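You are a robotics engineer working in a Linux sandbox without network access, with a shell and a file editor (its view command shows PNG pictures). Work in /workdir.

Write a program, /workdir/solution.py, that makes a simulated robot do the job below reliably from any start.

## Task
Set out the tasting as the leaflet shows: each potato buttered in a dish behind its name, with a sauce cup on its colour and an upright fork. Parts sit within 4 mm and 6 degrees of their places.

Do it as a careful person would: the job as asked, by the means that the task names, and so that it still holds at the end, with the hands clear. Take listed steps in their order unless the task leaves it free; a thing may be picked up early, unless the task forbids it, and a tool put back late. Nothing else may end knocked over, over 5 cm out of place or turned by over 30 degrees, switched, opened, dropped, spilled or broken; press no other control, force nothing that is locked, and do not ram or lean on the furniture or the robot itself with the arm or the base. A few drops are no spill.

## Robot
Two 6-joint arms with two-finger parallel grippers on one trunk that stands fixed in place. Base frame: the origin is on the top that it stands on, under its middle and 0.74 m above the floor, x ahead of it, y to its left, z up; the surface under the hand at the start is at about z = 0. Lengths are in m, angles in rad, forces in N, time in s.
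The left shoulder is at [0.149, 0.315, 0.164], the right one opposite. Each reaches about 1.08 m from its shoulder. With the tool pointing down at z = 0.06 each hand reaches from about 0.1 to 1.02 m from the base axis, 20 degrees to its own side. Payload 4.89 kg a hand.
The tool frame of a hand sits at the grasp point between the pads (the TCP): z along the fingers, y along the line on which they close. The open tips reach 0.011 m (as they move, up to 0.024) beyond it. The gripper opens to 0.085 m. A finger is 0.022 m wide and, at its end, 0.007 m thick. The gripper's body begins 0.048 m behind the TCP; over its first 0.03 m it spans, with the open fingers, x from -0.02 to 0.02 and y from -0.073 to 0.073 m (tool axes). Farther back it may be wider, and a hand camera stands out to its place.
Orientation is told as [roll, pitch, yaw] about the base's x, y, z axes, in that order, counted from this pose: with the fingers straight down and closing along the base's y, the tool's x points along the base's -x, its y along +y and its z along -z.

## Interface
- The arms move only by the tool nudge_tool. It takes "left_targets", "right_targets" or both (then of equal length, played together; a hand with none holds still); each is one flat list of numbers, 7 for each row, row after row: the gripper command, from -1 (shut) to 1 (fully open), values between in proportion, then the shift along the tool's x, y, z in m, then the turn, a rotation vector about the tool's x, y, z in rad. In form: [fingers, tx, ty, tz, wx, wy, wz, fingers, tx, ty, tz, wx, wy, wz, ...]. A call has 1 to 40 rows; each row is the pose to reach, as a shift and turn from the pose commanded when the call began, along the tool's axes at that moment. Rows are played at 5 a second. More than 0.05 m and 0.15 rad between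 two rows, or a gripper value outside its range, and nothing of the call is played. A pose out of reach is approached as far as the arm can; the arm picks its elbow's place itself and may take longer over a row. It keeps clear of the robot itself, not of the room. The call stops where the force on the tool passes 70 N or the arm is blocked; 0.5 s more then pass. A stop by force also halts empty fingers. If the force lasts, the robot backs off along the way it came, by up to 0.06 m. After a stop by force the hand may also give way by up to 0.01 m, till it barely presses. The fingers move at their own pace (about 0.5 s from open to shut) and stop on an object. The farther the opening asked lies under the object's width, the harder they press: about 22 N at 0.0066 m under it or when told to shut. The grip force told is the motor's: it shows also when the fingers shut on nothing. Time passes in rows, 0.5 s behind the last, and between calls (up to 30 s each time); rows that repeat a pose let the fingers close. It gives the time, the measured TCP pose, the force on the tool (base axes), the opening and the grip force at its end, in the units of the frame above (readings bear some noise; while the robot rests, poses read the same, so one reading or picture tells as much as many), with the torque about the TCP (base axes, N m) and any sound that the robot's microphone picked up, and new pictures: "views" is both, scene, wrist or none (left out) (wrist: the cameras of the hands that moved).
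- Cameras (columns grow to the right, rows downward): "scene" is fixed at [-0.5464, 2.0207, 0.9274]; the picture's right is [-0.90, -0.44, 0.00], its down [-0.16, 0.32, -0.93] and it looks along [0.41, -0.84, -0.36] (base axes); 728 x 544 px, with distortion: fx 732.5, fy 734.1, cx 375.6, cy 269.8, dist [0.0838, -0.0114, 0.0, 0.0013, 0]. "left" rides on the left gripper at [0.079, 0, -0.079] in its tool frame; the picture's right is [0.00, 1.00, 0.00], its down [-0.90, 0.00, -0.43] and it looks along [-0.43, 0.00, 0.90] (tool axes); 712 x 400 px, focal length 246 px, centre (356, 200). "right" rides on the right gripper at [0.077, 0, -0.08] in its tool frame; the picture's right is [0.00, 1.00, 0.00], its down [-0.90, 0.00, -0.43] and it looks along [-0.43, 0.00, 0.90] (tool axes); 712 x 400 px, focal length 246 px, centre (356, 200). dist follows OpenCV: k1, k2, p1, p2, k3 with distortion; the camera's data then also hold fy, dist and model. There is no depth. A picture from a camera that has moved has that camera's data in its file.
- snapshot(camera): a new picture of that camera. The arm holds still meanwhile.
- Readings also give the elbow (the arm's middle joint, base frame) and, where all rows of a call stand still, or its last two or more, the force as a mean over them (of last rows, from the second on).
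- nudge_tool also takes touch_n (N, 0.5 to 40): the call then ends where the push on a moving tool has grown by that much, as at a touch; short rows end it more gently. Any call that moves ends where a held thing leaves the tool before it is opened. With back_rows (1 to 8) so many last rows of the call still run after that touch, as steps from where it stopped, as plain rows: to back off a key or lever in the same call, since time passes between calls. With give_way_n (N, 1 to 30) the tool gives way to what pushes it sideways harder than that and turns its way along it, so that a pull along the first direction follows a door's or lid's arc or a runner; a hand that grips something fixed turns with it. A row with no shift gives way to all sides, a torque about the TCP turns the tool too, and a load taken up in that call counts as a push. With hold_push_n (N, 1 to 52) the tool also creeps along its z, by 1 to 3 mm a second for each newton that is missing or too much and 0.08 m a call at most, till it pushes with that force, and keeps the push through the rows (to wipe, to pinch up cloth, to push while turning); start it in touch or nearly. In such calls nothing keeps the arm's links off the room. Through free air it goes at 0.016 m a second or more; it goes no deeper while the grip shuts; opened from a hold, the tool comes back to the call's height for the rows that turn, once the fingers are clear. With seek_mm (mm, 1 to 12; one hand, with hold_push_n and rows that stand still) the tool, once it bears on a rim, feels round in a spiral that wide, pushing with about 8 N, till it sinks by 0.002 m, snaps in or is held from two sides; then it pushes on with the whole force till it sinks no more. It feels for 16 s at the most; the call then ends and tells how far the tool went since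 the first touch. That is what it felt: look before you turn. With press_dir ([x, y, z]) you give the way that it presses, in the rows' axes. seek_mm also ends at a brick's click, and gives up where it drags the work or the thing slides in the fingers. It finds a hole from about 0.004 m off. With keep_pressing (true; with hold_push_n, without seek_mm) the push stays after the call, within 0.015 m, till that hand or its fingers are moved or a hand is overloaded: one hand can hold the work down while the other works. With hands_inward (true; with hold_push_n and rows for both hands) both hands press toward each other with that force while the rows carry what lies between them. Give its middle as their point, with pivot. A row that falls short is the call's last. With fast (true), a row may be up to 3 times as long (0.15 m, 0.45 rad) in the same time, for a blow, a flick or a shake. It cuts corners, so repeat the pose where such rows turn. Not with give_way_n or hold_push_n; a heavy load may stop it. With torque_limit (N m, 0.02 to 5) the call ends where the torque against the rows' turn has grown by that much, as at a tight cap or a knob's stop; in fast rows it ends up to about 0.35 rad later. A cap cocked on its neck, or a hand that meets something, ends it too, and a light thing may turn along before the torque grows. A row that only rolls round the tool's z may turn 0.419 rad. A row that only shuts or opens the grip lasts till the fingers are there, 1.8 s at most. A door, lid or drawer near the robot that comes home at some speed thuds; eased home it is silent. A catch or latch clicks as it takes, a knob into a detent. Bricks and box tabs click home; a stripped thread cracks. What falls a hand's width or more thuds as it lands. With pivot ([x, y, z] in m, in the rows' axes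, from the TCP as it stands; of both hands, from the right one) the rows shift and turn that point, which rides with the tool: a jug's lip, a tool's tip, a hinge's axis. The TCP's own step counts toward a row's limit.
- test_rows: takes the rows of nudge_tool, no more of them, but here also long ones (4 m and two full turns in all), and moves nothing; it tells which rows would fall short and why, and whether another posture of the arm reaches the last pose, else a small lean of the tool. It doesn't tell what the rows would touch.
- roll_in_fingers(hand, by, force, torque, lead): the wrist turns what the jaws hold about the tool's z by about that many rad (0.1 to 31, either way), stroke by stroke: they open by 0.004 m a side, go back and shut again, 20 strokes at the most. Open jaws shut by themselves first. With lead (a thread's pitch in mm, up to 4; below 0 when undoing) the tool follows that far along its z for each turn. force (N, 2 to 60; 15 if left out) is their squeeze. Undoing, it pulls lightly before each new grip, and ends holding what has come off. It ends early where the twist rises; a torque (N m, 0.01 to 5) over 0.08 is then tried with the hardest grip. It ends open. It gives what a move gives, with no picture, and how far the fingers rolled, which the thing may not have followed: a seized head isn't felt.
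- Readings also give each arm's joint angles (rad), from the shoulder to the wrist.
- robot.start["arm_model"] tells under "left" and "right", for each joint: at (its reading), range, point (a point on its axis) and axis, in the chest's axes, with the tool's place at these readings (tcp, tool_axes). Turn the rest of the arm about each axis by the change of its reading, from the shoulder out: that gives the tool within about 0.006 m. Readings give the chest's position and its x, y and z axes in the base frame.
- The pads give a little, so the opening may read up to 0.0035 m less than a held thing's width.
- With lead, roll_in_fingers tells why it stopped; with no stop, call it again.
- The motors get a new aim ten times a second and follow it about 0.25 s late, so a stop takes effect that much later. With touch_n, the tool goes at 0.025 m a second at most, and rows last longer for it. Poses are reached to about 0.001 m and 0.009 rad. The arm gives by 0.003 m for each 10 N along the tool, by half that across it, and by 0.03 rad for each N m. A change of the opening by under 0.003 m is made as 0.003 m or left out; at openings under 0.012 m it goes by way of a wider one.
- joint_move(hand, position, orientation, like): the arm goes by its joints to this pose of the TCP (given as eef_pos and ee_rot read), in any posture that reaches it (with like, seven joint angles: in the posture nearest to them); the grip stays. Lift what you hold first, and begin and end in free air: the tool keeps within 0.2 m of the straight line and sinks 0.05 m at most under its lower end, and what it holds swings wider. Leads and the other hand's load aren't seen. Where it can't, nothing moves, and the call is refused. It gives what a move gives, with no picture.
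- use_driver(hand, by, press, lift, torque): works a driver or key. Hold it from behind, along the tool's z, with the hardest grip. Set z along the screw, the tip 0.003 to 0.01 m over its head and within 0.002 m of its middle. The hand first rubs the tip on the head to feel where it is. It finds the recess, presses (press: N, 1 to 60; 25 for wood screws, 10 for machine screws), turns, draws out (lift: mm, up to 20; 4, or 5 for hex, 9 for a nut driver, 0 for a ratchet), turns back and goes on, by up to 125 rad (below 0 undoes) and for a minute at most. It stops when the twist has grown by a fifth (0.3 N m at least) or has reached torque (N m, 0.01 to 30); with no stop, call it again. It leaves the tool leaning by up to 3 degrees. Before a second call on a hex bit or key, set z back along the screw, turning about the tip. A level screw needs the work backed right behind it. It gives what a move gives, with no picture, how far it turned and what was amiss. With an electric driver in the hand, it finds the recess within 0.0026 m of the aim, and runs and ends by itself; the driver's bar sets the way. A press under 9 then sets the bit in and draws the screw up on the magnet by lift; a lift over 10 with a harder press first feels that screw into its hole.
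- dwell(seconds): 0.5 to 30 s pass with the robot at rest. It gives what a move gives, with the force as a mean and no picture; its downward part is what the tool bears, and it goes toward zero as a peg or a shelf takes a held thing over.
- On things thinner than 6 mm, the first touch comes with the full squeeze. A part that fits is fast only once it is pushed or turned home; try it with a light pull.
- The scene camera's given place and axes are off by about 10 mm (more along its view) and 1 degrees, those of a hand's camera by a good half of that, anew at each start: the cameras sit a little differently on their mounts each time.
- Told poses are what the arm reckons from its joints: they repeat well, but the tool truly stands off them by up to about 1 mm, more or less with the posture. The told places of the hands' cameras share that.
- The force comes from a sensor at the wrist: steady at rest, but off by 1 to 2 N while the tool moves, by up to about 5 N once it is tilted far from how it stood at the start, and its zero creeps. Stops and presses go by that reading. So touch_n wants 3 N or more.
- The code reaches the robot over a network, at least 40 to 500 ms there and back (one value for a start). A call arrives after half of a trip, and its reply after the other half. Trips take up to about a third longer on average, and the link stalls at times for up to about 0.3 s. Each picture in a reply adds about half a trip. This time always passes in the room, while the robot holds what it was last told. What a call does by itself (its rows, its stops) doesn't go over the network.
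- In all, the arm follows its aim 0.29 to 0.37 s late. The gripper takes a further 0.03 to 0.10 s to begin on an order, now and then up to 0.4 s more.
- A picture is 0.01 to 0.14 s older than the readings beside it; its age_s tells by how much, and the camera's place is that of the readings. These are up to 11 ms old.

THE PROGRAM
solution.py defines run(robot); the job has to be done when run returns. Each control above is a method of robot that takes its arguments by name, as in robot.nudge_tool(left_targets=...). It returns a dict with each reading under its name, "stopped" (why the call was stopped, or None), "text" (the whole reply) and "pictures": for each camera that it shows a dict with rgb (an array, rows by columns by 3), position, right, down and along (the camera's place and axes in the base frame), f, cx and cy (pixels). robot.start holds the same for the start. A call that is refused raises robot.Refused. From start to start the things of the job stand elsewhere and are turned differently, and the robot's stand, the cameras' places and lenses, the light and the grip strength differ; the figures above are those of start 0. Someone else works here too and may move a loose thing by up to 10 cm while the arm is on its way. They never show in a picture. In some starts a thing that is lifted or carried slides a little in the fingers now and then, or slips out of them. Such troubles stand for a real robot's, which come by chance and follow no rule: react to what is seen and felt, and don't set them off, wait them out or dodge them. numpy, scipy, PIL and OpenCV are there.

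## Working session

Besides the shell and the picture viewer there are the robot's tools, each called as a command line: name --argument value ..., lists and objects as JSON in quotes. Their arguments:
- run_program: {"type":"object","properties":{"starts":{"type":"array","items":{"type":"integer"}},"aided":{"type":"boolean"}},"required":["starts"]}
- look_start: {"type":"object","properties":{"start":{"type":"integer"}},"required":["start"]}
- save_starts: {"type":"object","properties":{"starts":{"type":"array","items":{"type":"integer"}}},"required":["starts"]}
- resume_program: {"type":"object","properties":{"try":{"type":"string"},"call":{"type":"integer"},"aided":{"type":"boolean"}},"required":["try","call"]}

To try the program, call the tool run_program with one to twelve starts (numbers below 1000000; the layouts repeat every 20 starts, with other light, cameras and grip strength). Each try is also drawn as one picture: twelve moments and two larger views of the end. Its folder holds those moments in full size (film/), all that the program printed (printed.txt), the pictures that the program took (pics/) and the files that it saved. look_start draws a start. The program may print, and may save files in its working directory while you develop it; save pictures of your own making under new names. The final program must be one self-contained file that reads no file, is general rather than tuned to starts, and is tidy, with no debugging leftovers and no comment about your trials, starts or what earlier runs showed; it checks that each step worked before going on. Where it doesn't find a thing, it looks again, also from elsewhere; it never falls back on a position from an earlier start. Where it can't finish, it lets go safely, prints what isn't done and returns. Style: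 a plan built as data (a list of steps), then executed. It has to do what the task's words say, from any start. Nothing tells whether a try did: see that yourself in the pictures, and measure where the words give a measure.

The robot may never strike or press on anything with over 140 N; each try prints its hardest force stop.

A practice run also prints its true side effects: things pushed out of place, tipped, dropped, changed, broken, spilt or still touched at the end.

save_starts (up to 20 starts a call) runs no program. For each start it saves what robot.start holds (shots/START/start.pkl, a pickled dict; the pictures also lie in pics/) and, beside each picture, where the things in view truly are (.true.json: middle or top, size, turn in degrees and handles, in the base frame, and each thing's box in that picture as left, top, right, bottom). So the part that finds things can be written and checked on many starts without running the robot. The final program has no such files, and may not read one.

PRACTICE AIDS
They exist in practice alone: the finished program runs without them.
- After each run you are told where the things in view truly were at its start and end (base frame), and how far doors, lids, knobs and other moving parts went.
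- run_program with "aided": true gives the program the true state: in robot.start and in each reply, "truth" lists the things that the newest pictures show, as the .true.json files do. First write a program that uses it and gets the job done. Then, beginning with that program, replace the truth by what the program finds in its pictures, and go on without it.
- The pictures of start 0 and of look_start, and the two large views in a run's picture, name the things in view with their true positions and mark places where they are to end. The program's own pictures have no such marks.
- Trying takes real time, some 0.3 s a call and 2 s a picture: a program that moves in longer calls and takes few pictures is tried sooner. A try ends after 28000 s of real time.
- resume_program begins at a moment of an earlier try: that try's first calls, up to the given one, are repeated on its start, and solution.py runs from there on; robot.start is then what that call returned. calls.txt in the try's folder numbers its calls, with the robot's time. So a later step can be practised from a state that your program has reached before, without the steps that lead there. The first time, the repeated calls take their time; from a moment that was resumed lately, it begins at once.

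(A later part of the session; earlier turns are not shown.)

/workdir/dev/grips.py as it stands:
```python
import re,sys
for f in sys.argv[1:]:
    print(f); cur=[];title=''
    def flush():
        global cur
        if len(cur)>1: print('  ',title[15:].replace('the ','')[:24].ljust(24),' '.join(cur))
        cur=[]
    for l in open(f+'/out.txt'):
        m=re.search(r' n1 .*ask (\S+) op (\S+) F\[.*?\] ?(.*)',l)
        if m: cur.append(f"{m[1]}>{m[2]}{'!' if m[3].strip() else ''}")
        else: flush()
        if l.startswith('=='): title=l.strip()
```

```bash
cd /workdir && cat src/g_job.py src/h_plan.py dev/tail.py build.sh
```

```text
# ---------------------------------------------------------------------------- the work

TRIES = 6
HOVER = 0.026
CARRY_Z = 0.048
HOLE_SEARCH = [(0, 0, 0), *ring(0.0017, 0.0017, 0, count=6), *ring(0.0034, 0.0034, 0, count=10)]
PARKING = {"left": tool_pose((0.36, 0.68, 0.28)), "right": tool_pose((0.42, -0.44, 0.28))}
FIRST_LOOKS = [gaze((0.33, y, BOARD_TOP), 0, 0.3, 0.3) for y in (0.0, 0.12, -0.12, 0.24)]
CALIBRATION_GAZES = ((0, -0.2, 0.24), (1.57, 0.3, 0.26), (0, 0.3, 0.2), (-1.57, 0.3, 0.26))


class Cook:
    def __init__(self, robot, seats):
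        self.arms = {side: Arm(robot, side) for side in PARKING}
        self.world = World(seats)

    # ------------------------------------------------------------------------ getting about

    def way_to(self, arm, pose):
        return self.world.route([arm.tool, pose], hand_points(max(arm.asked, arm.opening)))

    def travel(self, arm, pose, opening=WIDE_OPEN):
        arm.asked = opening
        arm.move(*self.way_to(arm, pose))

    def park(self, arm):
        if apart(arm.tool, PARKING[arm.side]) > 0.02:
            self.travel(arm, PARKING[arm.side])

    def use(self, side):
        """This side's arm, once the other is out of its way."""
        for arm in self.arms.values():
            if arm.side != side:
                self.park(arm)
        return self.arms[side]

    def sides_for(self, point):
        """Both sides, the handier one for this point first."""
        return sorted(self.arms, key=lambda side: abs(self.arms[side].base[1] - point[1])
                      + 2 * abs(self.arms[side].tool[1, 3] - point[1]))

    def clear_hands(self):
        for arm in self.arms.values():
            self.park(arm)

    # ------------------------------------------------------------------------ looking

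    def sight_board(self, arm, poses):
        """Yields each picture from these poses that shows the board, with the board in it."""
        for pose in poses:
            self.travel(arm, pose, arm.asked)
            view = arm.look()
            board = spot_board(view, view.free())
            if board is not None:
                yield view, board

    def find_board(self, arm):
        for sighting in self.sight_board(arm, FIRST_LOOKS):
            return sighting
        raise Trouble("the board was not found")

    def calibrate_camera(self, side):
        arm = self.use(side)
        first = self.find_board(arm)
        middle = np.r_[first[1][:2, 3], BOARD_TOP]
        more = list(self.sight_board(arm, [gaze(middle, *how) for how in CALIBRATION_GAZES]))
        if len(more) < 3:
            raise Trouble("the board showed in too few pictures")
        views, boards = zip(first, *more)
        board = calibrate(views, boards)
        if min(board_agreement(view, board, view.free()) or 0 for view in views) < SURE:
            raise Trouble("the pictures of the board do not agree")
        arm.camera.white = white_of(views)
        self.world.move_board(board)

    def look_round(self, place):
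        """Three pictures of a place, from different sides."""
        arm = self.use(self.sides_for(place)[0])
        tilt = np.clip(0.3 + 3.5 * (0.33 - place[0]), -0.3, 1.0)
        views = []
        for aside, more_tilt in ((-0.07, 0), (0, 0.3), (0.07, 0)):
            point = np.r_[place[0], place[1] + aside, 0.02]
            self.travel(arm, gaze(point, 0, tilt + more_tilt, 0.26))
            views.append(arm.look())
        return views

    def find(self, things, near):
        """Looks round near a point, then all over the table, till these things are found."""
        world = self.world
        elsewhere = apply(world.board, box((-0.1, 0.07), (-0.4, -0.2, 0, 0.2, 0.4), [0]))
        for place in [near, *sorted(elsewhere, key=lambda p: np.linalg.norm(p - near))]:
            world.recognise(things, self.look_round(place), place)
            world.align_forks()
            if not any(thing.lost for thing in things):
                return
        raise Hopeless("not found: " + ", ".join(str(thing) for thing in things if thing.lost))

    def survey_pan(self, beside, kinds):
        world = self.world
        self.find([thing for thing in world.things if thing.kind in kinds],
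                  np.r_[world.board[:2, 3] + (-0.02, beside), 0])

    def board_has_moved(self, arm, view):
        """Where this picture does not show the board in its place, finds the board anew."""
        world = self.world
        free = view.free([thing.points for thing in world.others()])
        board = fit_board(world.board, [(view, free)], [0.0005, 0.0005, 0, 0, 0, 0.002], (3, 2))
        score = board_agreement(view, board, free)
        if score is None or score > 0.4:
            return False
        for view, board in self.sight_board(arm, FIRST_LOOKS):
            world.move_board(fit_board(upright(*board[:2, 3], 0, yaw_of(board)),
                                       [(view, view.free())], [0.005, 0.005, 0, 0, 0, 0.02],
                                       (5, 4, 3, 2)))
            break
        return True

    # ------------------------------------------------------------------------ handling

    def part_for(self, seat):
        """The thing that belongs in a seat: of like ones, the nearest to the board."""
        world = self.world
        for thing in world.things:
            if thing.seat == seat:
                return thing
        spare = [thing for thing in world.things if thing.seat is None
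                 and (thing.kind, thing.colour) == (seat.kind, seat.colour)]
        thing = min(spare, key=lambda t: np.inf if t.lost else apart(t.pose, world.board))
        thing.seat = seat
        return thing

    def load(self, thing):
        """A thing, and all that rides on it."""
        return [thing] + [other for other in self.world.others(thing)
                          if apart(other.pose, thing.pose) < 0.012
                          and other.middle[2] > thing.middle[2]]

    def choose_grasp(self, thing):
        world, kind = self.world, thing.kind
        seat, load = thing.seat.pose(world.board), self.load(thing)

        def fits(grasp, pick, put):
            wide, released = grasp.opening + 2 * grasp.margin, grasp.width + RELEASE
            return (kind.bulk.distance(apply(grasp.hold, HAND_BACK)) > 0.004
                    and world.gap(apply(pick, hand_points(wide)), load) > 0
                    and world.gap(apply(put, hand_points(released)), load) > 0)

        for side in self.sides_for(thing.middle):
            arm = self.arms[side]
            options = ((grasp, thing.pose @ grasp.hold, seat @ grasp.spin @ grasp.hold)
                       for grasp in grasps(thing))
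            options = (option for option in options
                       if all(map(arm.suits, option[1:])) and fits(*option))
            for grasp, pick, put in itertools.islice(options, 40):
                self.use(side)
                over = raised(pick, kind.bulk.high[2] + 0.03)
                if arm.reaches(*self.way_to(arm, over), pick, over, raised(put, 0.1), put):
                    return arm, grasp
        raise Trouble(f"there is no way to take {thing}")

    def approach(self, arm, thing, grasp, neighbours):
        """Brings the open fingers down round a thing, looking before and after."""
        world = self.world
        height = np.clip(np.ptp(thing.points[:, 2]), 0.06, 0.09)
        self.travel(arm, raised(thing.pose @ grasp.hold, height), grasp.opening)
        view = arm.look()
        if not world.track(thing, [view]):
            raise Trouble(f"{thing} is not where it was")
        if world.review(neighbours, [view]):
            raise Trouble(f"something near {thing} is not where it was")
        if arm.feel_to(thing.pose @ grasp.hold, 0.016, 4) > 0.004:
            thing.blocked.append(grasp)
            raise Trouble(f"the hand met something on its way down to {thing}")
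        if not world.track(thing, [arm.look()]):
            raise Trouble(f"{thing} is not between the fingers")
        arm.move(thing.pose @ grasp.hold, speed=0.02)

    def carry(self, arm, thing, grasp, load):
        """Takes a held thing along its lane to just above its seat."""
        world, kind = self.world, thing.kind
        seat = thing.seat.pose(frame())
        from_y = np.clip(apply(inverse(world.board), thing.middle)[1], -0.19, 0.19)
        lane = [frame((kind.lane_x, y, CARRY_Z)) for y in (from_y, seat[1, 3])]
        if abs(from_y - seat[1, 3]) < 0.04:
            lane = []
        stations = [raised(arm.tool, max(CARRY_Z - thing.points[:, 2].min(), 0.02))]
        stations += [world.board @ pose @ grasp.spin @ grasp.hold
                     for pose in (*lane, raised(seat, HOVER))]
        points = np.vstack([hand_points(grasp.width), apply(inverse(grasp.hold), kind.bulk.points)])
        arrived = arm.advance(*world.route(stations, points, load), speed=0.12)
        motion = arm.tool @ inverse(thing.pose @ grasp.hold)
        for carried in load:
            carried.pose = motion @ carried.pose
        if not arm.holds(grasp.width):
            raise Trouble(f"{thing} slipped out of the fingers")
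        return arrived

    def check_hold(self, thing, grasp, view):
        """Notes how a thing has slid in the fingers, if it has."""
        world, sights = self.world, [(view, view.free())]
        slides = np.array([0.003, 0.0005, 0.003, 0.005, 0.1, 0.01])
        unmoved, _ = world.refined(thing, thing.pose, sights, slides / 20, view.tool)
        fits = [world.refined(thing, raised(thing.pose, -sunk), sights, slides, view.tool)
                for sunk in (0, 0.004, 0.008)]
        score, pose = max(fits, key=itemgetter(0))
        if score > max(unmoved + 0.2, SURE):
            thing.pose, grasp.hold = pose, inverse(pose) @ view.tool

    def bring(self, arm, thing, grasp):
        """Carries a thing till it is seen right above its seat."""
        load = self.load(thing)
        for _ in range(3):
            if self.carry(arm, thing, grasp, load):
                view = arm.look()
                self.check_hold(thing, grasp, view)
                if not self.board_has_moved(arm, view):
                    return
        if not self.carry(arm, thing, grasp, load):
            arm.feel_to(raised(arm.tool, -thing.points[:, 2].min()), 0.01, 3)
            raise Trouble(f"{thing} could not be carried over and was put down")

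    def lower(self, arm, thing, grasp):
        """Lets a held thing down into its seat; a fork feels about for its hole."""
        put = raised(thing.seat.pose(self.world.board) @ grasp.spin @ grasp.hold, 0.0004)
        if thing.kind is not FORK:
            arm.move(raised(put, 0.014), speed=0.04)
            arm.feel_to(put, 0.005, 3)
            return
        for offset in HOLE_SEARCH:
            arm.move(raised(arm.tool, 0.005), raised(shifted(put, offset), 0.024), speed=0.04)
            if arm.feel_to(shifted(put, offset), 0.005, 8) < 0.012 or not arm.holds(grasp.width):
                return

    def let_go(self, arm, thing, grasp):
        if arm.opening < grasp.width + RELEASE / 2:
            arm.set_fingers(grasp.width + RELEASE)
        arm.move(raised(arm.tool, np.clip(thing.kind.bulk.high[2], 0.06, 0.09)), speed=0.08)

    def transfer(self, thing, neighbours):
        """One try at taking a thing from where it is to its seat."""
        world = self.world
        arm, grasp = self.choose_grasp(thing)
        try:
            self.approach(arm, thing, grasp, neighbours)
            (arm.pinch if thing.kind.soft else arm.clamp)(grasp.width)
            if not arm.holds(grasp.width):
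                raise Trouble(f"the fingers got no hold of {thing}")
            self.bring(arm, thing, grasp)
            self.lower(arm, thing, grasp)
        finally:
            self.let_go(arm, thing, grasp)
        for carried in self.load(thing):
            carried.pose = (carried.seat or thing.seat).pose(world.board)
        if not (world.track(thing, [arm.look()]) and world.seated(thing)):
            raise Trouble(f"{thing} is not seen in its place")

    def set_out(self, seat):
        world = self.world
        if seat.support and not world.filled(seat.support):
            raise Hopeless(f"{seat.support} is missing")
        thing = self.part_for(seat)
        neighbours = []
        if thing.lost:
            self.find([thing], world.board[:3, 3] if thing.pose is None else thing.middle)
        else:
            neighbours = [other for other in world.others(thing)
                          if other.seat is None and apart(other.pose, thing.pose) < 0.15]
        try:
            if not world.seated(thing):
                self.transfer(thing, neighbours)
        except Trouble:
            thing.lost = True
            raise

    def inspect(self):
        """Looks the whole board over, so that what is out of place is known."""
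        world = self.world
        for x in (-0.02, 0.08):
            place = apply(world.board, (x, 0, 0))
            world.recognise([], self.look_round(place), place)


# ---------------------------------------------------------------------------- the plan


@dataclass(frozen=True)
class Step:
    title: str
    action: object
    arguments: tuple = ()
    vital: bool = False     # nothing more can be set out without it


# The leaflet's order. Each row is filled so that little is carried over what is in place.
LEFTWARD, RIGHTWARD = (3, 2, 1, 0), (0, 1, 2, 3)
ROWS = ((DISH, LEFTWARD), (POTATO, RIGHTWARD), (BUTTER, RIGHTWARD), (CUP, LEFTWARD),
        (FORK, LEFTWARD))
SEATS = [Seat(kind, column) for kind, columns in ROWS for column in columns]

PLAN = [
    Step("calibrating the right camera", Cook.calibrate_camera, ("right",), vital=True),
    Step("surveying the right pan", Cook.survey_pan, (-0.37, (POTATO, BUTTER, FORK))),
    Step("calibrating the left camera", Cook.calibrate_camera, ("left",), vital=True),
    Step("surveying the left pan", Cook.survey_pan, (0.35, (DISH, CUP))),
    *[Step(f"setting out {seat}", Cook.set_out, (seat,)) for seat in SEATS],
    Step("checking the board", Cook.inspect),
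    *[Step(f"putting right {seat}", Cook.set_out, (seat,)) for seat in SEATS],
]
ENDING = Step("clearing the hands", Cook.clear_hands)


def perform(cook, step):
    """Tries a step till it works; tells whether it did."""
    for _ in range(TRIES):
        try:
            step.action(cook, *step.arguments)
            return True
        except Trouble as trouble:
            print(f"{step.title}: {trouble}")
            if isinstance(trouble, Hopeless):
                break
    return False


def run(robot):
    cook = Cook(robot, SEATS)
    for step in PLAN:
        if not perform(cook, step) and step.vital:
            break
    undone = [str(seat) for seat in SEATS if not cook.world.filled(seat)]
    if not perform(cook, ENDING):
        undone.append(ENDING.title)
    print("Not done: " + "; ".join(undone) if undone else "The tasting is set out.")


# ======================================================================= DEV ONLY
import pickle as _pk, time as _time, builtins as _bi, traceback as _tb
np.set_printoptions(precision=1, suppress=True, linewidth=200)
_out = open('out.txt', 'w'); _D = dict(views=[], truth={}, clock=0, calls=0, states=[])
def _say(*a): _bi.print(*a, file=_out, flush=True)
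def print(*a): _bi.print(*a); _say('!!', *a)
def _p(P): return f"{P[:3,3]*1000} yaw {np.degrees(yaw_of(P)):.1f} lean {np.degrees(lean_of(P)):.1f}"
def _name(t): return {DISH:'oval dish',BUTTER:'butter cube',FORK:'tasting fork',POTATO:f'baked {t.colour} potato',CUP:f'{t.colour} sauce cup'}[t.kind]
def _err(t):
    T = [x for x in _D.get('last') or [] if x['name'] == _name(t)]
    if not T or t.pose is None: return ''
    x = min(T, key=lambda x: np.linalg.norm(x['centre'] - t.middle))
    return f"| err {(t.middle - x['centre'])*1000} {(np.degrees(yaw_of(t.pose)) - x['yaw'] + 45) % 90 - 45:.1f} tilt {x['tilt']}"
class _Robot:
    def __init__(s, r): s.r = r; s.start = r.start; s.Refused = r.Refused
    def __getattr__(s, name):
        def call(**kw):
            o = getattr(s.r, name)(**kw); _D['calls'] += 1
            if o.get('truth'): _D['last'] = o['truth']
            if name == 'nudge_tool':
                side = 'left' if 'left_targets' in kw else 'right'; rows = kw[side + '_targets']
                extra = [l for l in o['text'].split('\n') if 'sound' in l.lower() or 'heard' in l.lower() or 'thud' in l.lower()]
                _say(f"   #{_D['calls']} t{o['clock']} {side[0]} n{len(rows)//7} {np.array(o[side+'_eef_pos'])*1000} {o[side+'_ee_rot']} ask {(rows[0]+1)*42.5:.1f} op {o[side+'_opening']*1000:.1f}/{o[side+'_grasp_force']} F{o[side+'_ft_force']}", (o['stopped'] or '')[:100], *extra)
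            if name == 'test_rows' and 'fall' in o['text']: _say('   test', o['text'][:140])
            return o
        return call
def _wrap(cls, name, after=None, before=None):
    f = getattr(cls, name)
    def g(s, *a, **k):
        b = before(s, *a, **k) if before else None
        t = _time.process_time(); r = f(s, *a, **k); _D['dt'] = _time.process_time() - t
        if after: after(r, b, s, *a, **k)
        return r
    setattr(cls, name, g)
def _state():
    w = _D['cook'].world
    return dict(board=w.board, things=[(t.pose, t.lost, t.seat and SEATS.index(t.seat)) for t in w.things], rack=w.fixtures.get(RACK), leaflet=w.fixtures.get(LEAFLET),
                cams={k: (a.camera.mount, a.camera.white) for k, a in _D['cook'].arms.items()})
def _look(v, b, arm):
    v.n = len(_D['views']); cv2.imwrite(f'v{v.n:03d}.png', (v.rgb[..., ::-1] * 255).round().astype(np.uint8))
    _D['views'].append(dict(side=arm.side, told=v.told, tool=v.tool, opening=v.opening, truth=_D.get('last'), call=_D['calls'], **_state()))
    _say(f'  view {v.n}')
_wrap(Arm, 'look', _look)
_wrap(World, 'refined', lambda r, b, *a, **k: _D.setdefault('scores', []).append(round(float(r[0]), 2)))
def _b(s, thing, *a, **k): _D['scores'] = []; return thing.pose
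def _track(r, old, w, thing, views, *a, **k):
    m = w.misplacement(thing) if thing.seat else (1, 0)
    _say(f"  track {thing} {'ok' if r else 'LOST'} {_D['scores']} moved {(thing.pose-old)[:3,3]*1000}", f"SEAT {m[0]*1000:.1f}mm {np.degrees(m[1]):.1f}deg" if m[0] < .02 else '', _err(thing))
_wrap(World, 'track', _track, _b)
_wrap(World, 'candidates', lambda r, b, w, thing, *a, **k: _say(f"  cand {thing} {_D['dt']:.1f}s", *dict.fromkeys(f"{s:.2f}@{p[0,3]*100:.0f},{p[1,3]*100:.0f}" for s, p in sorted(r, key=lambda i: -i[0]) if s > .35)))
_wrap(World, 'recognise', lambda r, b, w, *a, **k: [_say(f"  found {t} {_p(t.pose)}", _err(t)) for t in b if not t.lost], lambda w, *a, **k: [t for t in w.things if t.lost])
_wrap(World, 'move_board', lambda r, b, w, B: _say('  board', _p(B), [(x['centre'], x['yaw']) for x in _D.get('last') or [] if 'board' in x['name']]))
_wrap(Cook, 'choose_grasp', lambda r, b, c, thing: _say(f"  grasp {r[0].side} cost {r[1].cost:.2f} tilt {slope_of(r[1].hold):.2f} side {np.degrees(np.arctan2(-r[1].hold[0,1], r[1].hold[1,1])):.0f} spin {np.degrees(yaw_of(r[1].spin)):.0f} w {r[1].width:.4f} open {r[1].opening:.4f} {_D['dt']:.1f}s"))
def _hold(r, old, c, thing, grasp, view):
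    _say(f"  hold unmoved {agreement(thing.kind.body, thing.colour, old, view, view.free()):.2f} {_D['scores']} slid {(inverse(old) @ thing.pose)[:3,3]*1000} {np.degrees(turn_of(inverse(old) @ thing.pose))}", _err(thing))
    w = c.world; free = view.free([t.points for t in w.others()])
    B = fit_board(w.board, [(view, free)], [0.001, 0.001, 0, 0, 0, 0.003], (4, 3, 2))
    _say(f"  boardfit n {len(board_marks(view, B, free)[0])} {board_agreement(view, B, free) or 0:.2f} {(thing.seat.pose(B) - thing.seat.pose(w.board))[:2,3]*1000}")
_wrap(Cook, 'check_hold', _hold, _b)
_wrap(Cook, '__init__', lambda r, b, c, *a: _D.update(cook=c))
_perform = perform
def perform(cook, step, *a):
    _say('==', step.title); return _perform(cook, step, *a)
_run = run
def run(robot):
    try: _run(_Robot(robot))
    except Exception: print(_tb.format_exc())
    finally:
        _pk.dump(_D['views'], open('views.pkl', 'wb')); w = _D['cook'].world
        _say('FINAL', *[f"{t.kind.name[0]}{t.seat.column}:{w.misplacement(t)[0]*1000:.1f}/{np.degrees(w.misplacement(t)[1]):.1f}{'?' if t.lost else ''}" for t in w.things if t.seat and t.pose is not None])
#!/bin/bash
# ./build.sh            -> clean program;  ./build.sh dev [extra files] -> with logging
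cd /workdir; cat src/[a-z]_*.py > solution.py
if [ "$1" = dev ]; then shift; cat dev/tail.py "$@" >> solution.py; fi
python -m py_compile solution.py && wc -l solution.py
```

run_program --starts '[10,31,6,7]' --aided true

```text
start 10: the program ran to its end; ended at 850 s after 397 calls; force stops 0; side effects: none; picture: runs/018_start10/film.png
truly, at the start (base frame, m): tasting board middle [0.334, 0.018, 0.012], turned -90.0 degrees; oval dish middle [0.271, 0.326, 0.013], turned -94.0 degrees; baked russet potato middle [0.415, -0.269, 0.021], turned -4.0 degrees; butter cube middle [0.245, -0.41, 0.013], turned -95.0 degrees; orange sauce cup middle [0.321, 0.492, 0.021], turned -96.0 degrees; tasting fork middle [0.206, -0.234, 0.055], turned -98.0 degrees; oval dish middle [0.28, 0.416, 0.013], turned -99.0 degrees; baked red potato middle [0.304, -0.254, 0.021], turned -11.0 degrees; butter cube middle [0.301, -0.418, 0.013], turned -102.0 degrees; white sauce cup middle [0.464, 0.477, 0.021], turned -96.0 degrees; tasting fork middle [0.2, -0.278, 0.055], turned -98.0 degrees; oval dish middle [0.406, 0.312, 0.013], turned -97.0 degrees; baked gold potato middle [0.404, -0.35, 0.021], turned -6.0 degrees; butter cube middle [0.356, -0.425, 0.013], turned -97.0 degrees; green sauce cup middle [0.249, 0.5, 0.021], turned -96.0 degrees; tasting fork middle [0.194, -0.321, 0.055], turned -98.0 degrees
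truly, at the end (base frame, m): tasting board middle [0.334, 0.018, 0.012], turned -90.0 degrees; oval dish middle [0.359, -0.024, 0.029], turned -92.0 degrees; baked russet potato middle [0.357, 0.144, 0.042], turned 0.0 degrees; butter cube middle [0.359, 0.06, 0.062], turned -90.0 degrees; orange sauce cup middle [0.276, 0.145, 0.033], turned -96.0 degrees; tasting fork middle [0.429, -0.108, 0.055], turned -91.0 degrees; oval dish middle [0.361, 0.145, 0.029], turned -91.0 degrees; baked red potato middle [0.357, 0.059, 0.042], turned 0.0 degrees; butter cube middle [0.359, 0.144, 0.062], turned -91.0 degrees; white sauce cup middle [0.275, 0.061, 0.033], turned -97.0 degrees; tasting fork middle [0.43, -0.024, 0.055], turned -91.0 degrees; oval dish middle [0.357, -0.108, 0.029], turned -91.0 degrees; baked gold potato middle [0.358, -0.024, 0.042], turned -1.0 degrees; butter cube middle [0.358, -0.024, 0.062], turned -90.0 degrees; green sauce cup middle [0.274, -0.022, 0.033], turned -98.0 degrees; tasting fork middle [0.431, 0.06, 0.055], turned -91.0 degrees
setting out the dish at RED: the white dish is not where it was
The tasting is set out.

start 31: the program ran to its end; ended at 759 s after 379 calls; force stops 0; side effects: none; picture: runs/018_start31/film.png
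truly, at the start (base frame, m): tasting board middle [0.322, 0.018, 0.012], turned -87.0 degrees; oval dish middle [0.256, 0.309, 0.013], turned -89.0 degrees; baked russet potato middle [0.42, -0.256, 0.021], turned 3.0 degrees; butter cube middle [0.268, -0.416, 0.013], turned -88.0 degrees; orange sauce cup middle [0.292, 0.478, 0.021], turned -91.0 degrees; tasting fork middle [0.208, -0.246, 0.055], turned -91.0 degrees; oval dish middle [0.258, 0.399, 0.013], turned -94.0 degrees; baked red potato middle [0.308, -0.254, 0.021], turned -4.0 degrees; butter cube middle [0.324, -0.417, 0.013], turned -95.0 degrees; white sauce cup middle [0.436, 0.475, 0.021], turned -91.0 degrees; tasting fork middle [0.207, -0.29, 0.055], turned -91.0 degrees; oval dish middle [0.392, 0.306, 0.013], turned -92.0 degrees; baked gold potato middle [0.419, -0.338, 0.021], turned 1.0 degrees; butter cube middle [0.38, -0.418, 0.013], turned -90.0 degrees; green sauce cup middle [0.22, 0.48, 0.021], turned -91.0 degrees; tasting fork middle [0.206, -0.334, 0.055], turned -91.0 degrees
truly, at the end (base frame, m): tasting board middle [0.322, 0.018, 0.012], turned -87.0 degrees; oval dish middle [0.35, -0.022, 0.029], turned -87.0 degrees; baked russet potato middle [0.34, 0.145, 0.042], turned 4.0 degrees; orange sauce cup middle [0.254, 0.139, 0.033], turned -88.0 degrees; tasting fork middle [0.426, -0.103, 0.055], turned -84.0 degrees; oval dish middle [0.34, 0.145, 0.029], turned -87.0 degrees; baked red potato middle [0.346, 0.061, 0.042], turned 3.0 degrees; butter cube middle [0.34, 0.144, 0.062], turned -86.0 degrees; white sauce cup middle [0.261, 0.056, 0.033], turned -88.0 degrees; tasting fork middle [0.422, -0.019, 0.055], turned -86.0 degrees; oval dish middle [0.356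, -0.106, 0.029], turned -87.0 degrees; baked gold potato middle [0.351, -0.023, 0.042], turned 4.0 degrees; butter cube middle [0.35, -0.023, 0.062], turned -88.0 degrees; green sauce cup middle [0.265, -0.027, 0.033], turned -89.0 degrees; tasting fork middle [0.417, 0.065, 0.055], turned -84.0 degrees; oval dish middle [0.345, 0.061, 0.029], turned -87.0 degrees
The tasting is set out.

start 6: the program ran to its end; ended at 838 s after 387 calls; force stops 0; side effects: none; picture: runs/018_start6/film.png
truly, at the start (base frame, m): tasting board middle [0.356, 0.014, 0.012], turned -93.0 degrees; oval dish middle [0.284, 0.335, 0.013], turned -92.0 degrees; baked russet potato middle [0.423, -0.26, 0.021], turned 2.0 degrees; orange sauce cup middle [0.327, 0.503, 0.021], turned -94.0 degrees; tasting fork middle [0.211, -0.246, 0.055], turned -92.0 degrees; oval dish middle [0.29, 0.425, 0.013], turned -97.0 degrees; baked red potato middle [0.311, -0.256, 0.021], turned -5.0 degrees; white sauce cup middle [0.471, 0.493, 0.021], turned -94.0 degrees; tasting fork middle [0.209, -0.29, 0.055], turned -92.0 degrees; oval dish middle [0.419, 0.326, 0.013], turned -95.0 degrees; baked gold potato middle [0.42, -0.342, 0.021], turned 0.0 degrees; butter cube middle [0.38, -0.421, 0.013], turned -91.0 degrees; green sauce cup middle [0.256, 0.508, 0.021], turned -94.0 degrees; tasting fork middle [0.208, -0.334, 0.055], turned -92.0 degrees; oval dish middle [0.426, 0.416, 0.013], turned -92.0 degrees; baked purple potato middle [0.308, -0.338, 0.021], turned -7.0 degrees
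truly, at the end (base frame, m): tasting board middle [0.356, 0.014, 0.012], turned -93.0 degrees; oval dish middle [0.38, -0.029, 0.029], turned -93.0 degrees; baked russet potato middle [0.386, 0.139, 0.042], turned -3.0 degrees; butter cube middle [0.379, -0.029, 0.062], turned -93.0 degrees; orange sauce cup middle [0.302, 0.143, 0.033], turned -99.0 degrees; tasting fork middle [0.448, -0.116, 0.055], turned -93.0 degrees; oval dish middle [0.388, 0.139, 0.029], turned -93.0 degrees; baked red potato middle [0.383, 0.054, 0.042], turned -2.0 degrees; butter cube middle [0.387, 0.139, 0.062], turned -93.0 degrees; white sauce cup middle [0.299, 0.059, 0.033], turned -97.0 degrees; tasting fork middle [0.451, -0.032, 0.055], turned -93.0 degrees; oval dish middle [0.376, -0.113, 0.029], turned -93.0 degrees; baked gold potato middle [0.379, -0.029, 0.042], turned -3.0 degrees; green sauce cup middle [0.294, -0.025, 0.033], turned -97.0 degrees; tasting fork middle [0.455, 0.051, 0.055], turned -93.0 degrees; oval dish middle [0.383, 0.055, 0.029], turned -94.0 degrees
setting out the sauce cup at RED: the white sauce cup is not between the fingers
The tasting is set out.

start 7: the program ran to its end; ended at 737 s after 377 calls; force stops 0; side effects: none; picture: runs/018_start7/film.png
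truly, at the start (base frame, m): tasting board middle [0.326, 0.023, 0.012], turned -91.0 degrees; oval dish middle [0.263, 0.282, 0.013], turned -88.0 degrees; baked russet potato middle [0.408, -0.23, 0.021], turned 8.0 degrees; butter cube middle [0.27, -0.402, 0.013], turned -83.0 degrees; orange sauce cup middle [0.295, 0.452, 0.021], turned -90.0 degrees; tasting fork middle [0.196, -0.238, 0.055], turned -86.0 degrees; oval dish middle [0.263, 0.372, 0.013], turned -93.0 degrees; baked red potato middle [0.296, -0.237, 0.021], turned 1.0 degrees; butter cube middle [0.326, -0.399, 0.013], turned -90.0 degrees; white sauce cup middle [0.439, 0.452, 0.021], turned -90.0 degrees; tasting fork middle [0.199, -0.282, 0.055], turned -86.0 degrees; oval dish middle [0.399, 0.282, 0.013], turned -91.0 degrees; baked gold potato middle [0.413, -0.312, 0.021], turned 6.0 degrees; butter cube middle [0.382, -0.395, 0.013], turned -85.0 degrees; green sauce cup middle [0.223, 0.452, 0.021], turned -90.0 degrees; tasting fork middle [0.202, -0.326, 0.055], turned -86.0 degrees
truly, at the end (base frame, m): tasting board middle [0.326, 0.023, 0.012], turned -91.0 degrees; oval dish middle [0.349, -0.104, 0.029], turned -91.0 degrees; baked russet potato middle [0.354, 0.148, 0.042], turned 0.0 degrees; butter cube middle [0.349, -0.103, 0.062], turned -91.0 degrees; orange sauce cup middle [0.268, 0.15, 0.033], turned -90.0 degrees; tasting fork middle [0.421, -0.105, 0.055], turned -86.0 degrees; oval dish middle [0.351, 0.065, 0.029], turned -91.0 degrees; baked red potato middle [0.352, 0.064, 0.042], turned 0.0 degrees; butter cube middle [0.353, 0.064, 0.062], turned -91.0 degrees; white sauce cup middle [0.267, 0.065, 0.033], turned -91.0 degrees; tasting fork middle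 [0.422, -0.021, 0.055], turned -87.0 degrees; oval dish middle [0.35, -0.02, 0.029], turned -91.0 degrees; baked gold potato middle [0.352, -0.02, 0.042], turned -1.0 degrees; butter cube middle [0.354, 0.149, 0.062], turned -91.0 degrees; green sauce cup middle [0.266, -0.018, 0.033], turned -94.0 degrees; tasting fork middle [0.423, 0.063, 0.055], turned -91.0 degrees
setting out the dish at RUSSET: the white dish is not between the fingers
The tasting is set out.
```

View /workdir/runs/018_start7/film.png

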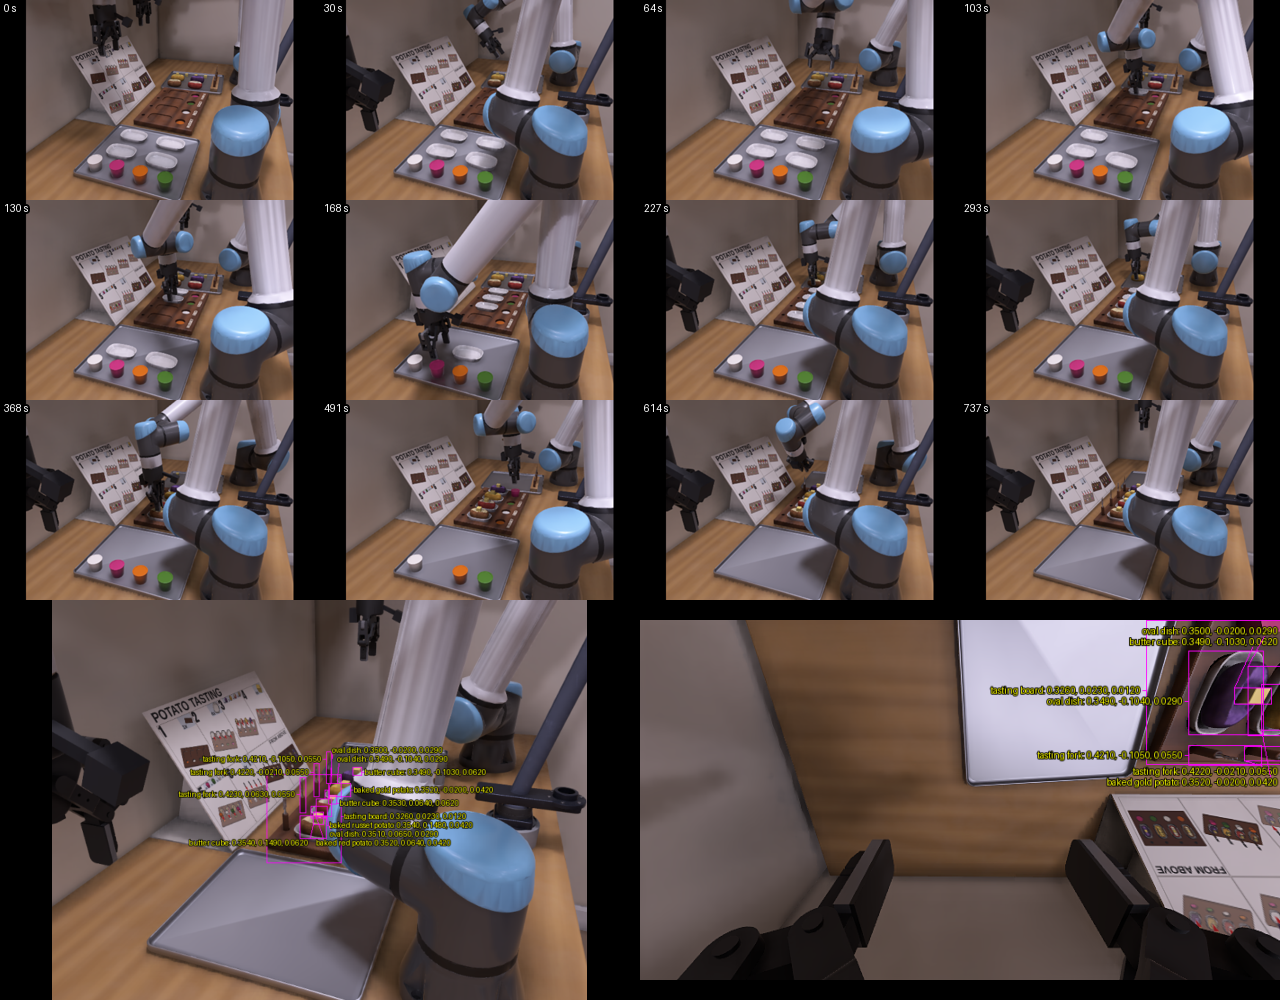

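```bash
cd /workdir && for r in runs/018_*; do echo $r; grep FINAL $r/out.txt; grep -n "LOST" $r/out.txt; done; python dev/grips.py runs/018_* | head -100
```

```text
runs/018_start10
FINAL d0:0.6/0.5 d1:0.7/0.8 d2:2.0/0.3 d3:0.8/2.2 p0:2.3/0.1 p1:1.7/0.3 p2:0.8/0.9 p3:0.0/0.0 b0:0.8/1.2 b2:0.8/0.9 b3:0.0/0.0 b1:0.4/0.8 s3:3.0/0.0 s2:2.4/0.0 s1:1.8/0.0 s0:1.7/0.0 f2:1.8/0.0 f3:2.1/0.0 f1:1.4/0.0 f0:1.3/0.0
120:  track the white dish LOST [0.09, 0.15] moved [0. 0. 0.]  | err [135.8 -14.   -0.8] 5.0 tilt 0
runs/018_start31
FINAL d0:0.1/0.8 d1:0.4/0.9 d2:1.0/0.9 d3:0.8/0.4 p0:0.2/1.5 p1:0.9/1.0 p2:0.2/0.7 p3:0.4/0.5 b2:1.4/2.3 b0:0.5/0.4 b3:0.3/1.3 b1:0.8/0.1 s3:0.7/0.0 s2:1.0/0.0 s1:1.1/0.0 s0:0.7/0.0 f3:2.1/0.0 f2:0.9/0.0 f1:0.6/0.0 f0:0.4/0.0
runs/018_start6
FINAL d1:0.5/1.0 d0:1.3/0.5 d2:0.9/0.2 d3:1.1/0.5 p0:0.7/2.0 p1:1.0/0.3 p2:0.3/0.3 p3:0.9/0.1 b0:0.5/0.0 b2:0.6/0.3 b1:0.8/0.3 b3:0.3/0.9 s3:0.7/0.0 s2:0.1/0.0 s1:1.2/0.0 s0:1.0/0.0 f3:0.8/0.0 f2:0.2/0.0 f0:0.9/0.0 f1:0.3/0.0
439:  track the white sauce cup LOST [0.22, 0.27] moved [0. 0. 0.]  | err [ 50.4 -13.1   0.2] 2.9 tilt 0
runs/018_start7
FINAL d1:1.3/0.1 d0:0.7/0.3 d3:1.3/1.1 d2:0.9/0.6 p0:0.7/0.3 p1:0.3/0.4 p2:1.1/1.0 p3:0.8/0.1 b1:0.8/0.3 b3:0.4/2.0 b2:0.9/0.1 b0:0.4/1.0 s3:1.2/0.0 s2:0.6/0.0 s1:0.7/0.0 s0:0.8/0.0 f0:1.0/0.0 f1:1.1/0.0 f3:0.6/0.0 f2:0.3/0.0
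147:  track the white dish LOST [0.07, 0.22] moved [0. 0. 0.]  | err [ 48.1 307.8 -16.9] 2.5 tilt 0
runs/018_start10
   dish at PURPLE           60.6>60.4/0.0 51.6>57.8/38.7
   dish at GOLD             60.6>60.4/0.1 51.6>57.8/42.3
   dish at RED              60.6>60.4/0.0 51.6>57.8/38.4
   dish at RUSSET           60.6>60.4/0.2 51.6>58.1/34.3
   potato at RUSSET         44.5>45.2/0.1 43.1>42.9/1.7 47.7>47.5/0.0 44.2>44.9/0.1 42.8>44.9/0.0 42.3>42.2/3.2
   potato at RED            44.5>44.6/0.6 42.5>44.6/0.0 42.0>42.2/4.0
   potato at GOLD           44.5>45.2/0.1 43.1>42.9/1.4 47.7>47.5/0.1 44.2>44.6/0.0 42.5>42.2/2.2
   potato at PURPLE         44.5>45.2/0.0 43.1>42.9/2.2
   butter cube at RUSSET    18.3>18.5/0.2 16.4>16.5/2.9
   butter cube at RED       18.3>18.5/0.1 16.4>18.5/0.0 15.9>16.5/3.9
   butter cube at GOLD      18.3>18.2/0.0 16.1>16.5/4.0
   butter cube at PURPLE    18.3>18.2/0.0 16.1>16.5/4.5
   sauce cup at PURPLE      42.2>42.2/0.0 40.1>40.3/1.9 45.4>45.9/0.0 41.9>41.9/0.1 39.8>40.3/3.1
   sauce cup at GOLD        42.2>42.9/0.0 40.8>42.9/0.1 40.3>40.3/1.5 45.4>45.2/0.0 41.9>41.9/0.1 39.8>40.3/2.3
   sauce cup at RED         42.2>42.9/0.1 40.8>40.3/1.2 45.4>45.2/0.1 41.9>41.9/0.1 39.8>40.3/2.9
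   sauce cup at RUSSET      42.2>42.9/0.1 40.8>40.3/1.7 45.4>45.2/0.1 41.9>41.9/0.0 39.8>40.3/3.3
   fork at PURPLE           15.0>15.2/0.0 6.0>11.9/36.8
   fork at GOLD             15.0>15.2/0.1 6.0>11.9/36.9
   fork at RED              15.0>15.5/0.1 6.0>11.9/31.2
   fork at RUSSET           15.0>15.5/0.0 6.0>11.9/37.6
   t dish at PURPLE         60.6>61.1/0.0 51.6>57.8/42.1
runs/018_start31
   dish at PURPLE           60.6>61.2/0.0 51.6>58.0/23.1
   dish at GOLD             60.6>60.8/0.0 51.6>58.0/22.8
   dish at RED              60.6>60.8/0.1 51.6>57.6/22.6
   dish at RUSSET           60.6>60.8/0.1 51.6>58.0/23.3
   potato at RUSSET         44.5>45.4/0.1 43.3>45.4/0.1 42.8>42.8/1.8 47.7>47.5/0.1 44.2>44.6/0.0 42.5>42.8/1.9 47.4>47.5/0.0 43.9>43.6/0.1 41.5>42.5/3.5
   potato at RED            44.5>45.4/0.6 43.3>45.4/0.2 42.8>43.2/1.9 47.7>47.9/0.0 44.2>43.9/0.5 41.8>42.8/2.9
   potato at GOLD           44.5>44.3/0.0 42.2>42.5/1.8 47.7>47.2/0.0 44.2>44.3/0.1 42.2>42.5/1.7 47.4>47.2/0.0 43.9>44.3/0.0 42.2>42.5/2.7
   potato at PURPLE         44.5>44.3/0.1 42.2>42.8/2.5
   butter cube at RUSSET    18.3>18.4/0.0 16.3>16.6/2.3
   butter cube at RED       18.3>18.4/0.0 16.3>16.6/1.5 21.5>21.6/0.1 18.0>18.4/0.1 16.3>16.6/2.6
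   butter cube at GOLD      18.3>18.4/0.0 16.3>16.6/2.4
   butter cube at PURPLE    18.3>18.4/0.0 16.3>16.6/2.2
   sauce cup at PURPLE      42.2>42.1/0.0 40.0>40.7/2.5
   sauce cup at GOLD        42.2>42.1/0.0 40.0>40.7/2.4
   sauce cup at RED         42.2>42.1/0.0 40.0>40.7/1.9 45.4>45.4/0.2 41.9>42.1/0.0 40.0>40.7/2.5
   sauce cup at RUSSET      42.2>42.1/0.0 40.0>40.7/1.8 45.4>45.4/0.1 41.9>42.1/0.0 40.0>40.7/2.0 45.1>45.4/0.0 41.6>42.1/0.0 40.0>40.7/2.3
   fork at PURPLE           15.0>14.8/0.0 6.0>11.9/20.3
   fork at GOLD             15.0>14.8/0.1 6.0>11.9/20.6
   fork at RED              15.0>14.8/0.1 6.0>11.9/21.1
   fork at RUSSET           15.0>14.8/0.2 6.0>11.9/20.8
runs/018_start6
   dish at PURPLE           60.6>60.4/0.0 51.6>58.0/19.9
   dish at GOLD             60.6>60.7/0.0 51.6>58.0/19.1
   dish at RED              60.6>60.7/0.1 51.6>58.0/19.5
   dish at RUSSET           60.6>60.7/0.2 51.6>58.0/19.6
   potato at RUSSET         44.5>45.1/0.0 43.0>43.2/2.1
   potato at RED            44.5>44.9/0.1 42.8>43.2/2.5
   potato at GOLD           44.5>44.9/0.0 42.8>42.8/2.4
   potato at PURPLE         44.5>44.9/0.0 42.8>44.9/0.0 42.3>42.8/1.5 47.7>47.5/0.1 44.2>44.4/0.1 42.3>42.4/1.7 47.4>47.3/0.0 43.9>44.4/0.1 42.3>42.4/2.5
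   butter cube at RUSSET    18.3>18.4/0.0 16.3>16.3/2.2
   butter cube at RED       18.3>18.4/0.0 16.3>16.3/3.2
   butter cube at GOLD      18.3>18.4/0.1 16.3>16.3/3.0
   butter cube at PURPLE    18.3>18.4/0.0 16.3>16.3/2.4
   sauce cup at PURPLE      42.2>42.0/0.1 39.9>40.4/2.8
   sauce cup at GOLD        42.2>42.0/0.1 39.9>40.4/2.5
   sauce cup at RED         42.2>42.0/0.1 39.9>40.4/2.7
   sauce cup at RUSSET      42.2>42.0/0.1 39.9>40.4/2.2
   fork at PURPLE           15.0>14.4/0.0 6.0>12.0/17.0
   fork at GOLD             15.0>14.9/0.0 6.0>12.0/17.1
   fork at RED              15.0>14.9/0.0 6.0>12.0/17.3
   fork at RUSSET           15.0>14.9/0.0 6.0>12.0/16.6
runs/018_start7
   dish at PURPLE           60.6>60.4/0.0 51.6>58.0/20.3
   dish at GOLD             60.6>60.9/0.1 51.6>58.0/20.1
   dish at RED              60.6>60.9/0.1 51.6>58.0/20.2
   dish at RUSSET           60.6>61.2/0.1 51.6>58.0/20.6
   potato at RUSSET         44.5>45.2/0.0 43.1>42.8/1.4 47.7>47.9/0.1 44.2>44.9/0.1 42.8>42.8/1.9 47.4>47.6/0.0 43.9>43.5/0.0 41.4>42.3/3.6
   potato at RED            44.5>44.4/0.4 42.3>43.2/1.6! 47.7>47.9/0.0 44.2>44.0/0.1 41.9>42.8/3.4
   potato at GOLD           44.5>44.4/0.0 42.3>42.8/2.1
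   potato at PURPLE         44.5>44.4/0.2 42.3>42.8/3.4
   butter cube at RUSSET    18.3>18.4/0.2 16.3>16.3/1.8 21.5>21.3/0.1 18.0>18.4/0.1 16.3>16.3/2.6
   butter cube at RED       18.3>18.4/0.0 16.3>16.3/2.4
   butter cube at GOLD      18.3>18.4/0.1 16.3>16.3/2.2
   butter cube at PURPLE    18.3>18.4/0.1 16.3>16.3/2.4
   sauce cup at PURPLE      42.2>42.0/0.1 39.9>40.8/2.3
   sauce cup at GOLD        42.2>42.0/0.1 39.9>40.8/1.9 45.4>45.2/0.0 41.9>42.0/0.1 39.9>40.8/2.9
   sauce cup at RED         42.2>42.0/0.1 39.9>40.8/2.9
   sauce cup at RUSSET      42.2>42.0/0.0 39.9>40.8/2.6
   fork at PURPLE           15.0>14.8/0.1 6.0>12.1/17.8
   fork at GOLD             15.0>14.8/0.1 6.0>12.1/17.7
   fork at RED              15.0>14.8/0.0 6.0>12.1/17.5
   fork at RUSSET           15.0>14.8/0.1 6.0>12.1/17.5
```

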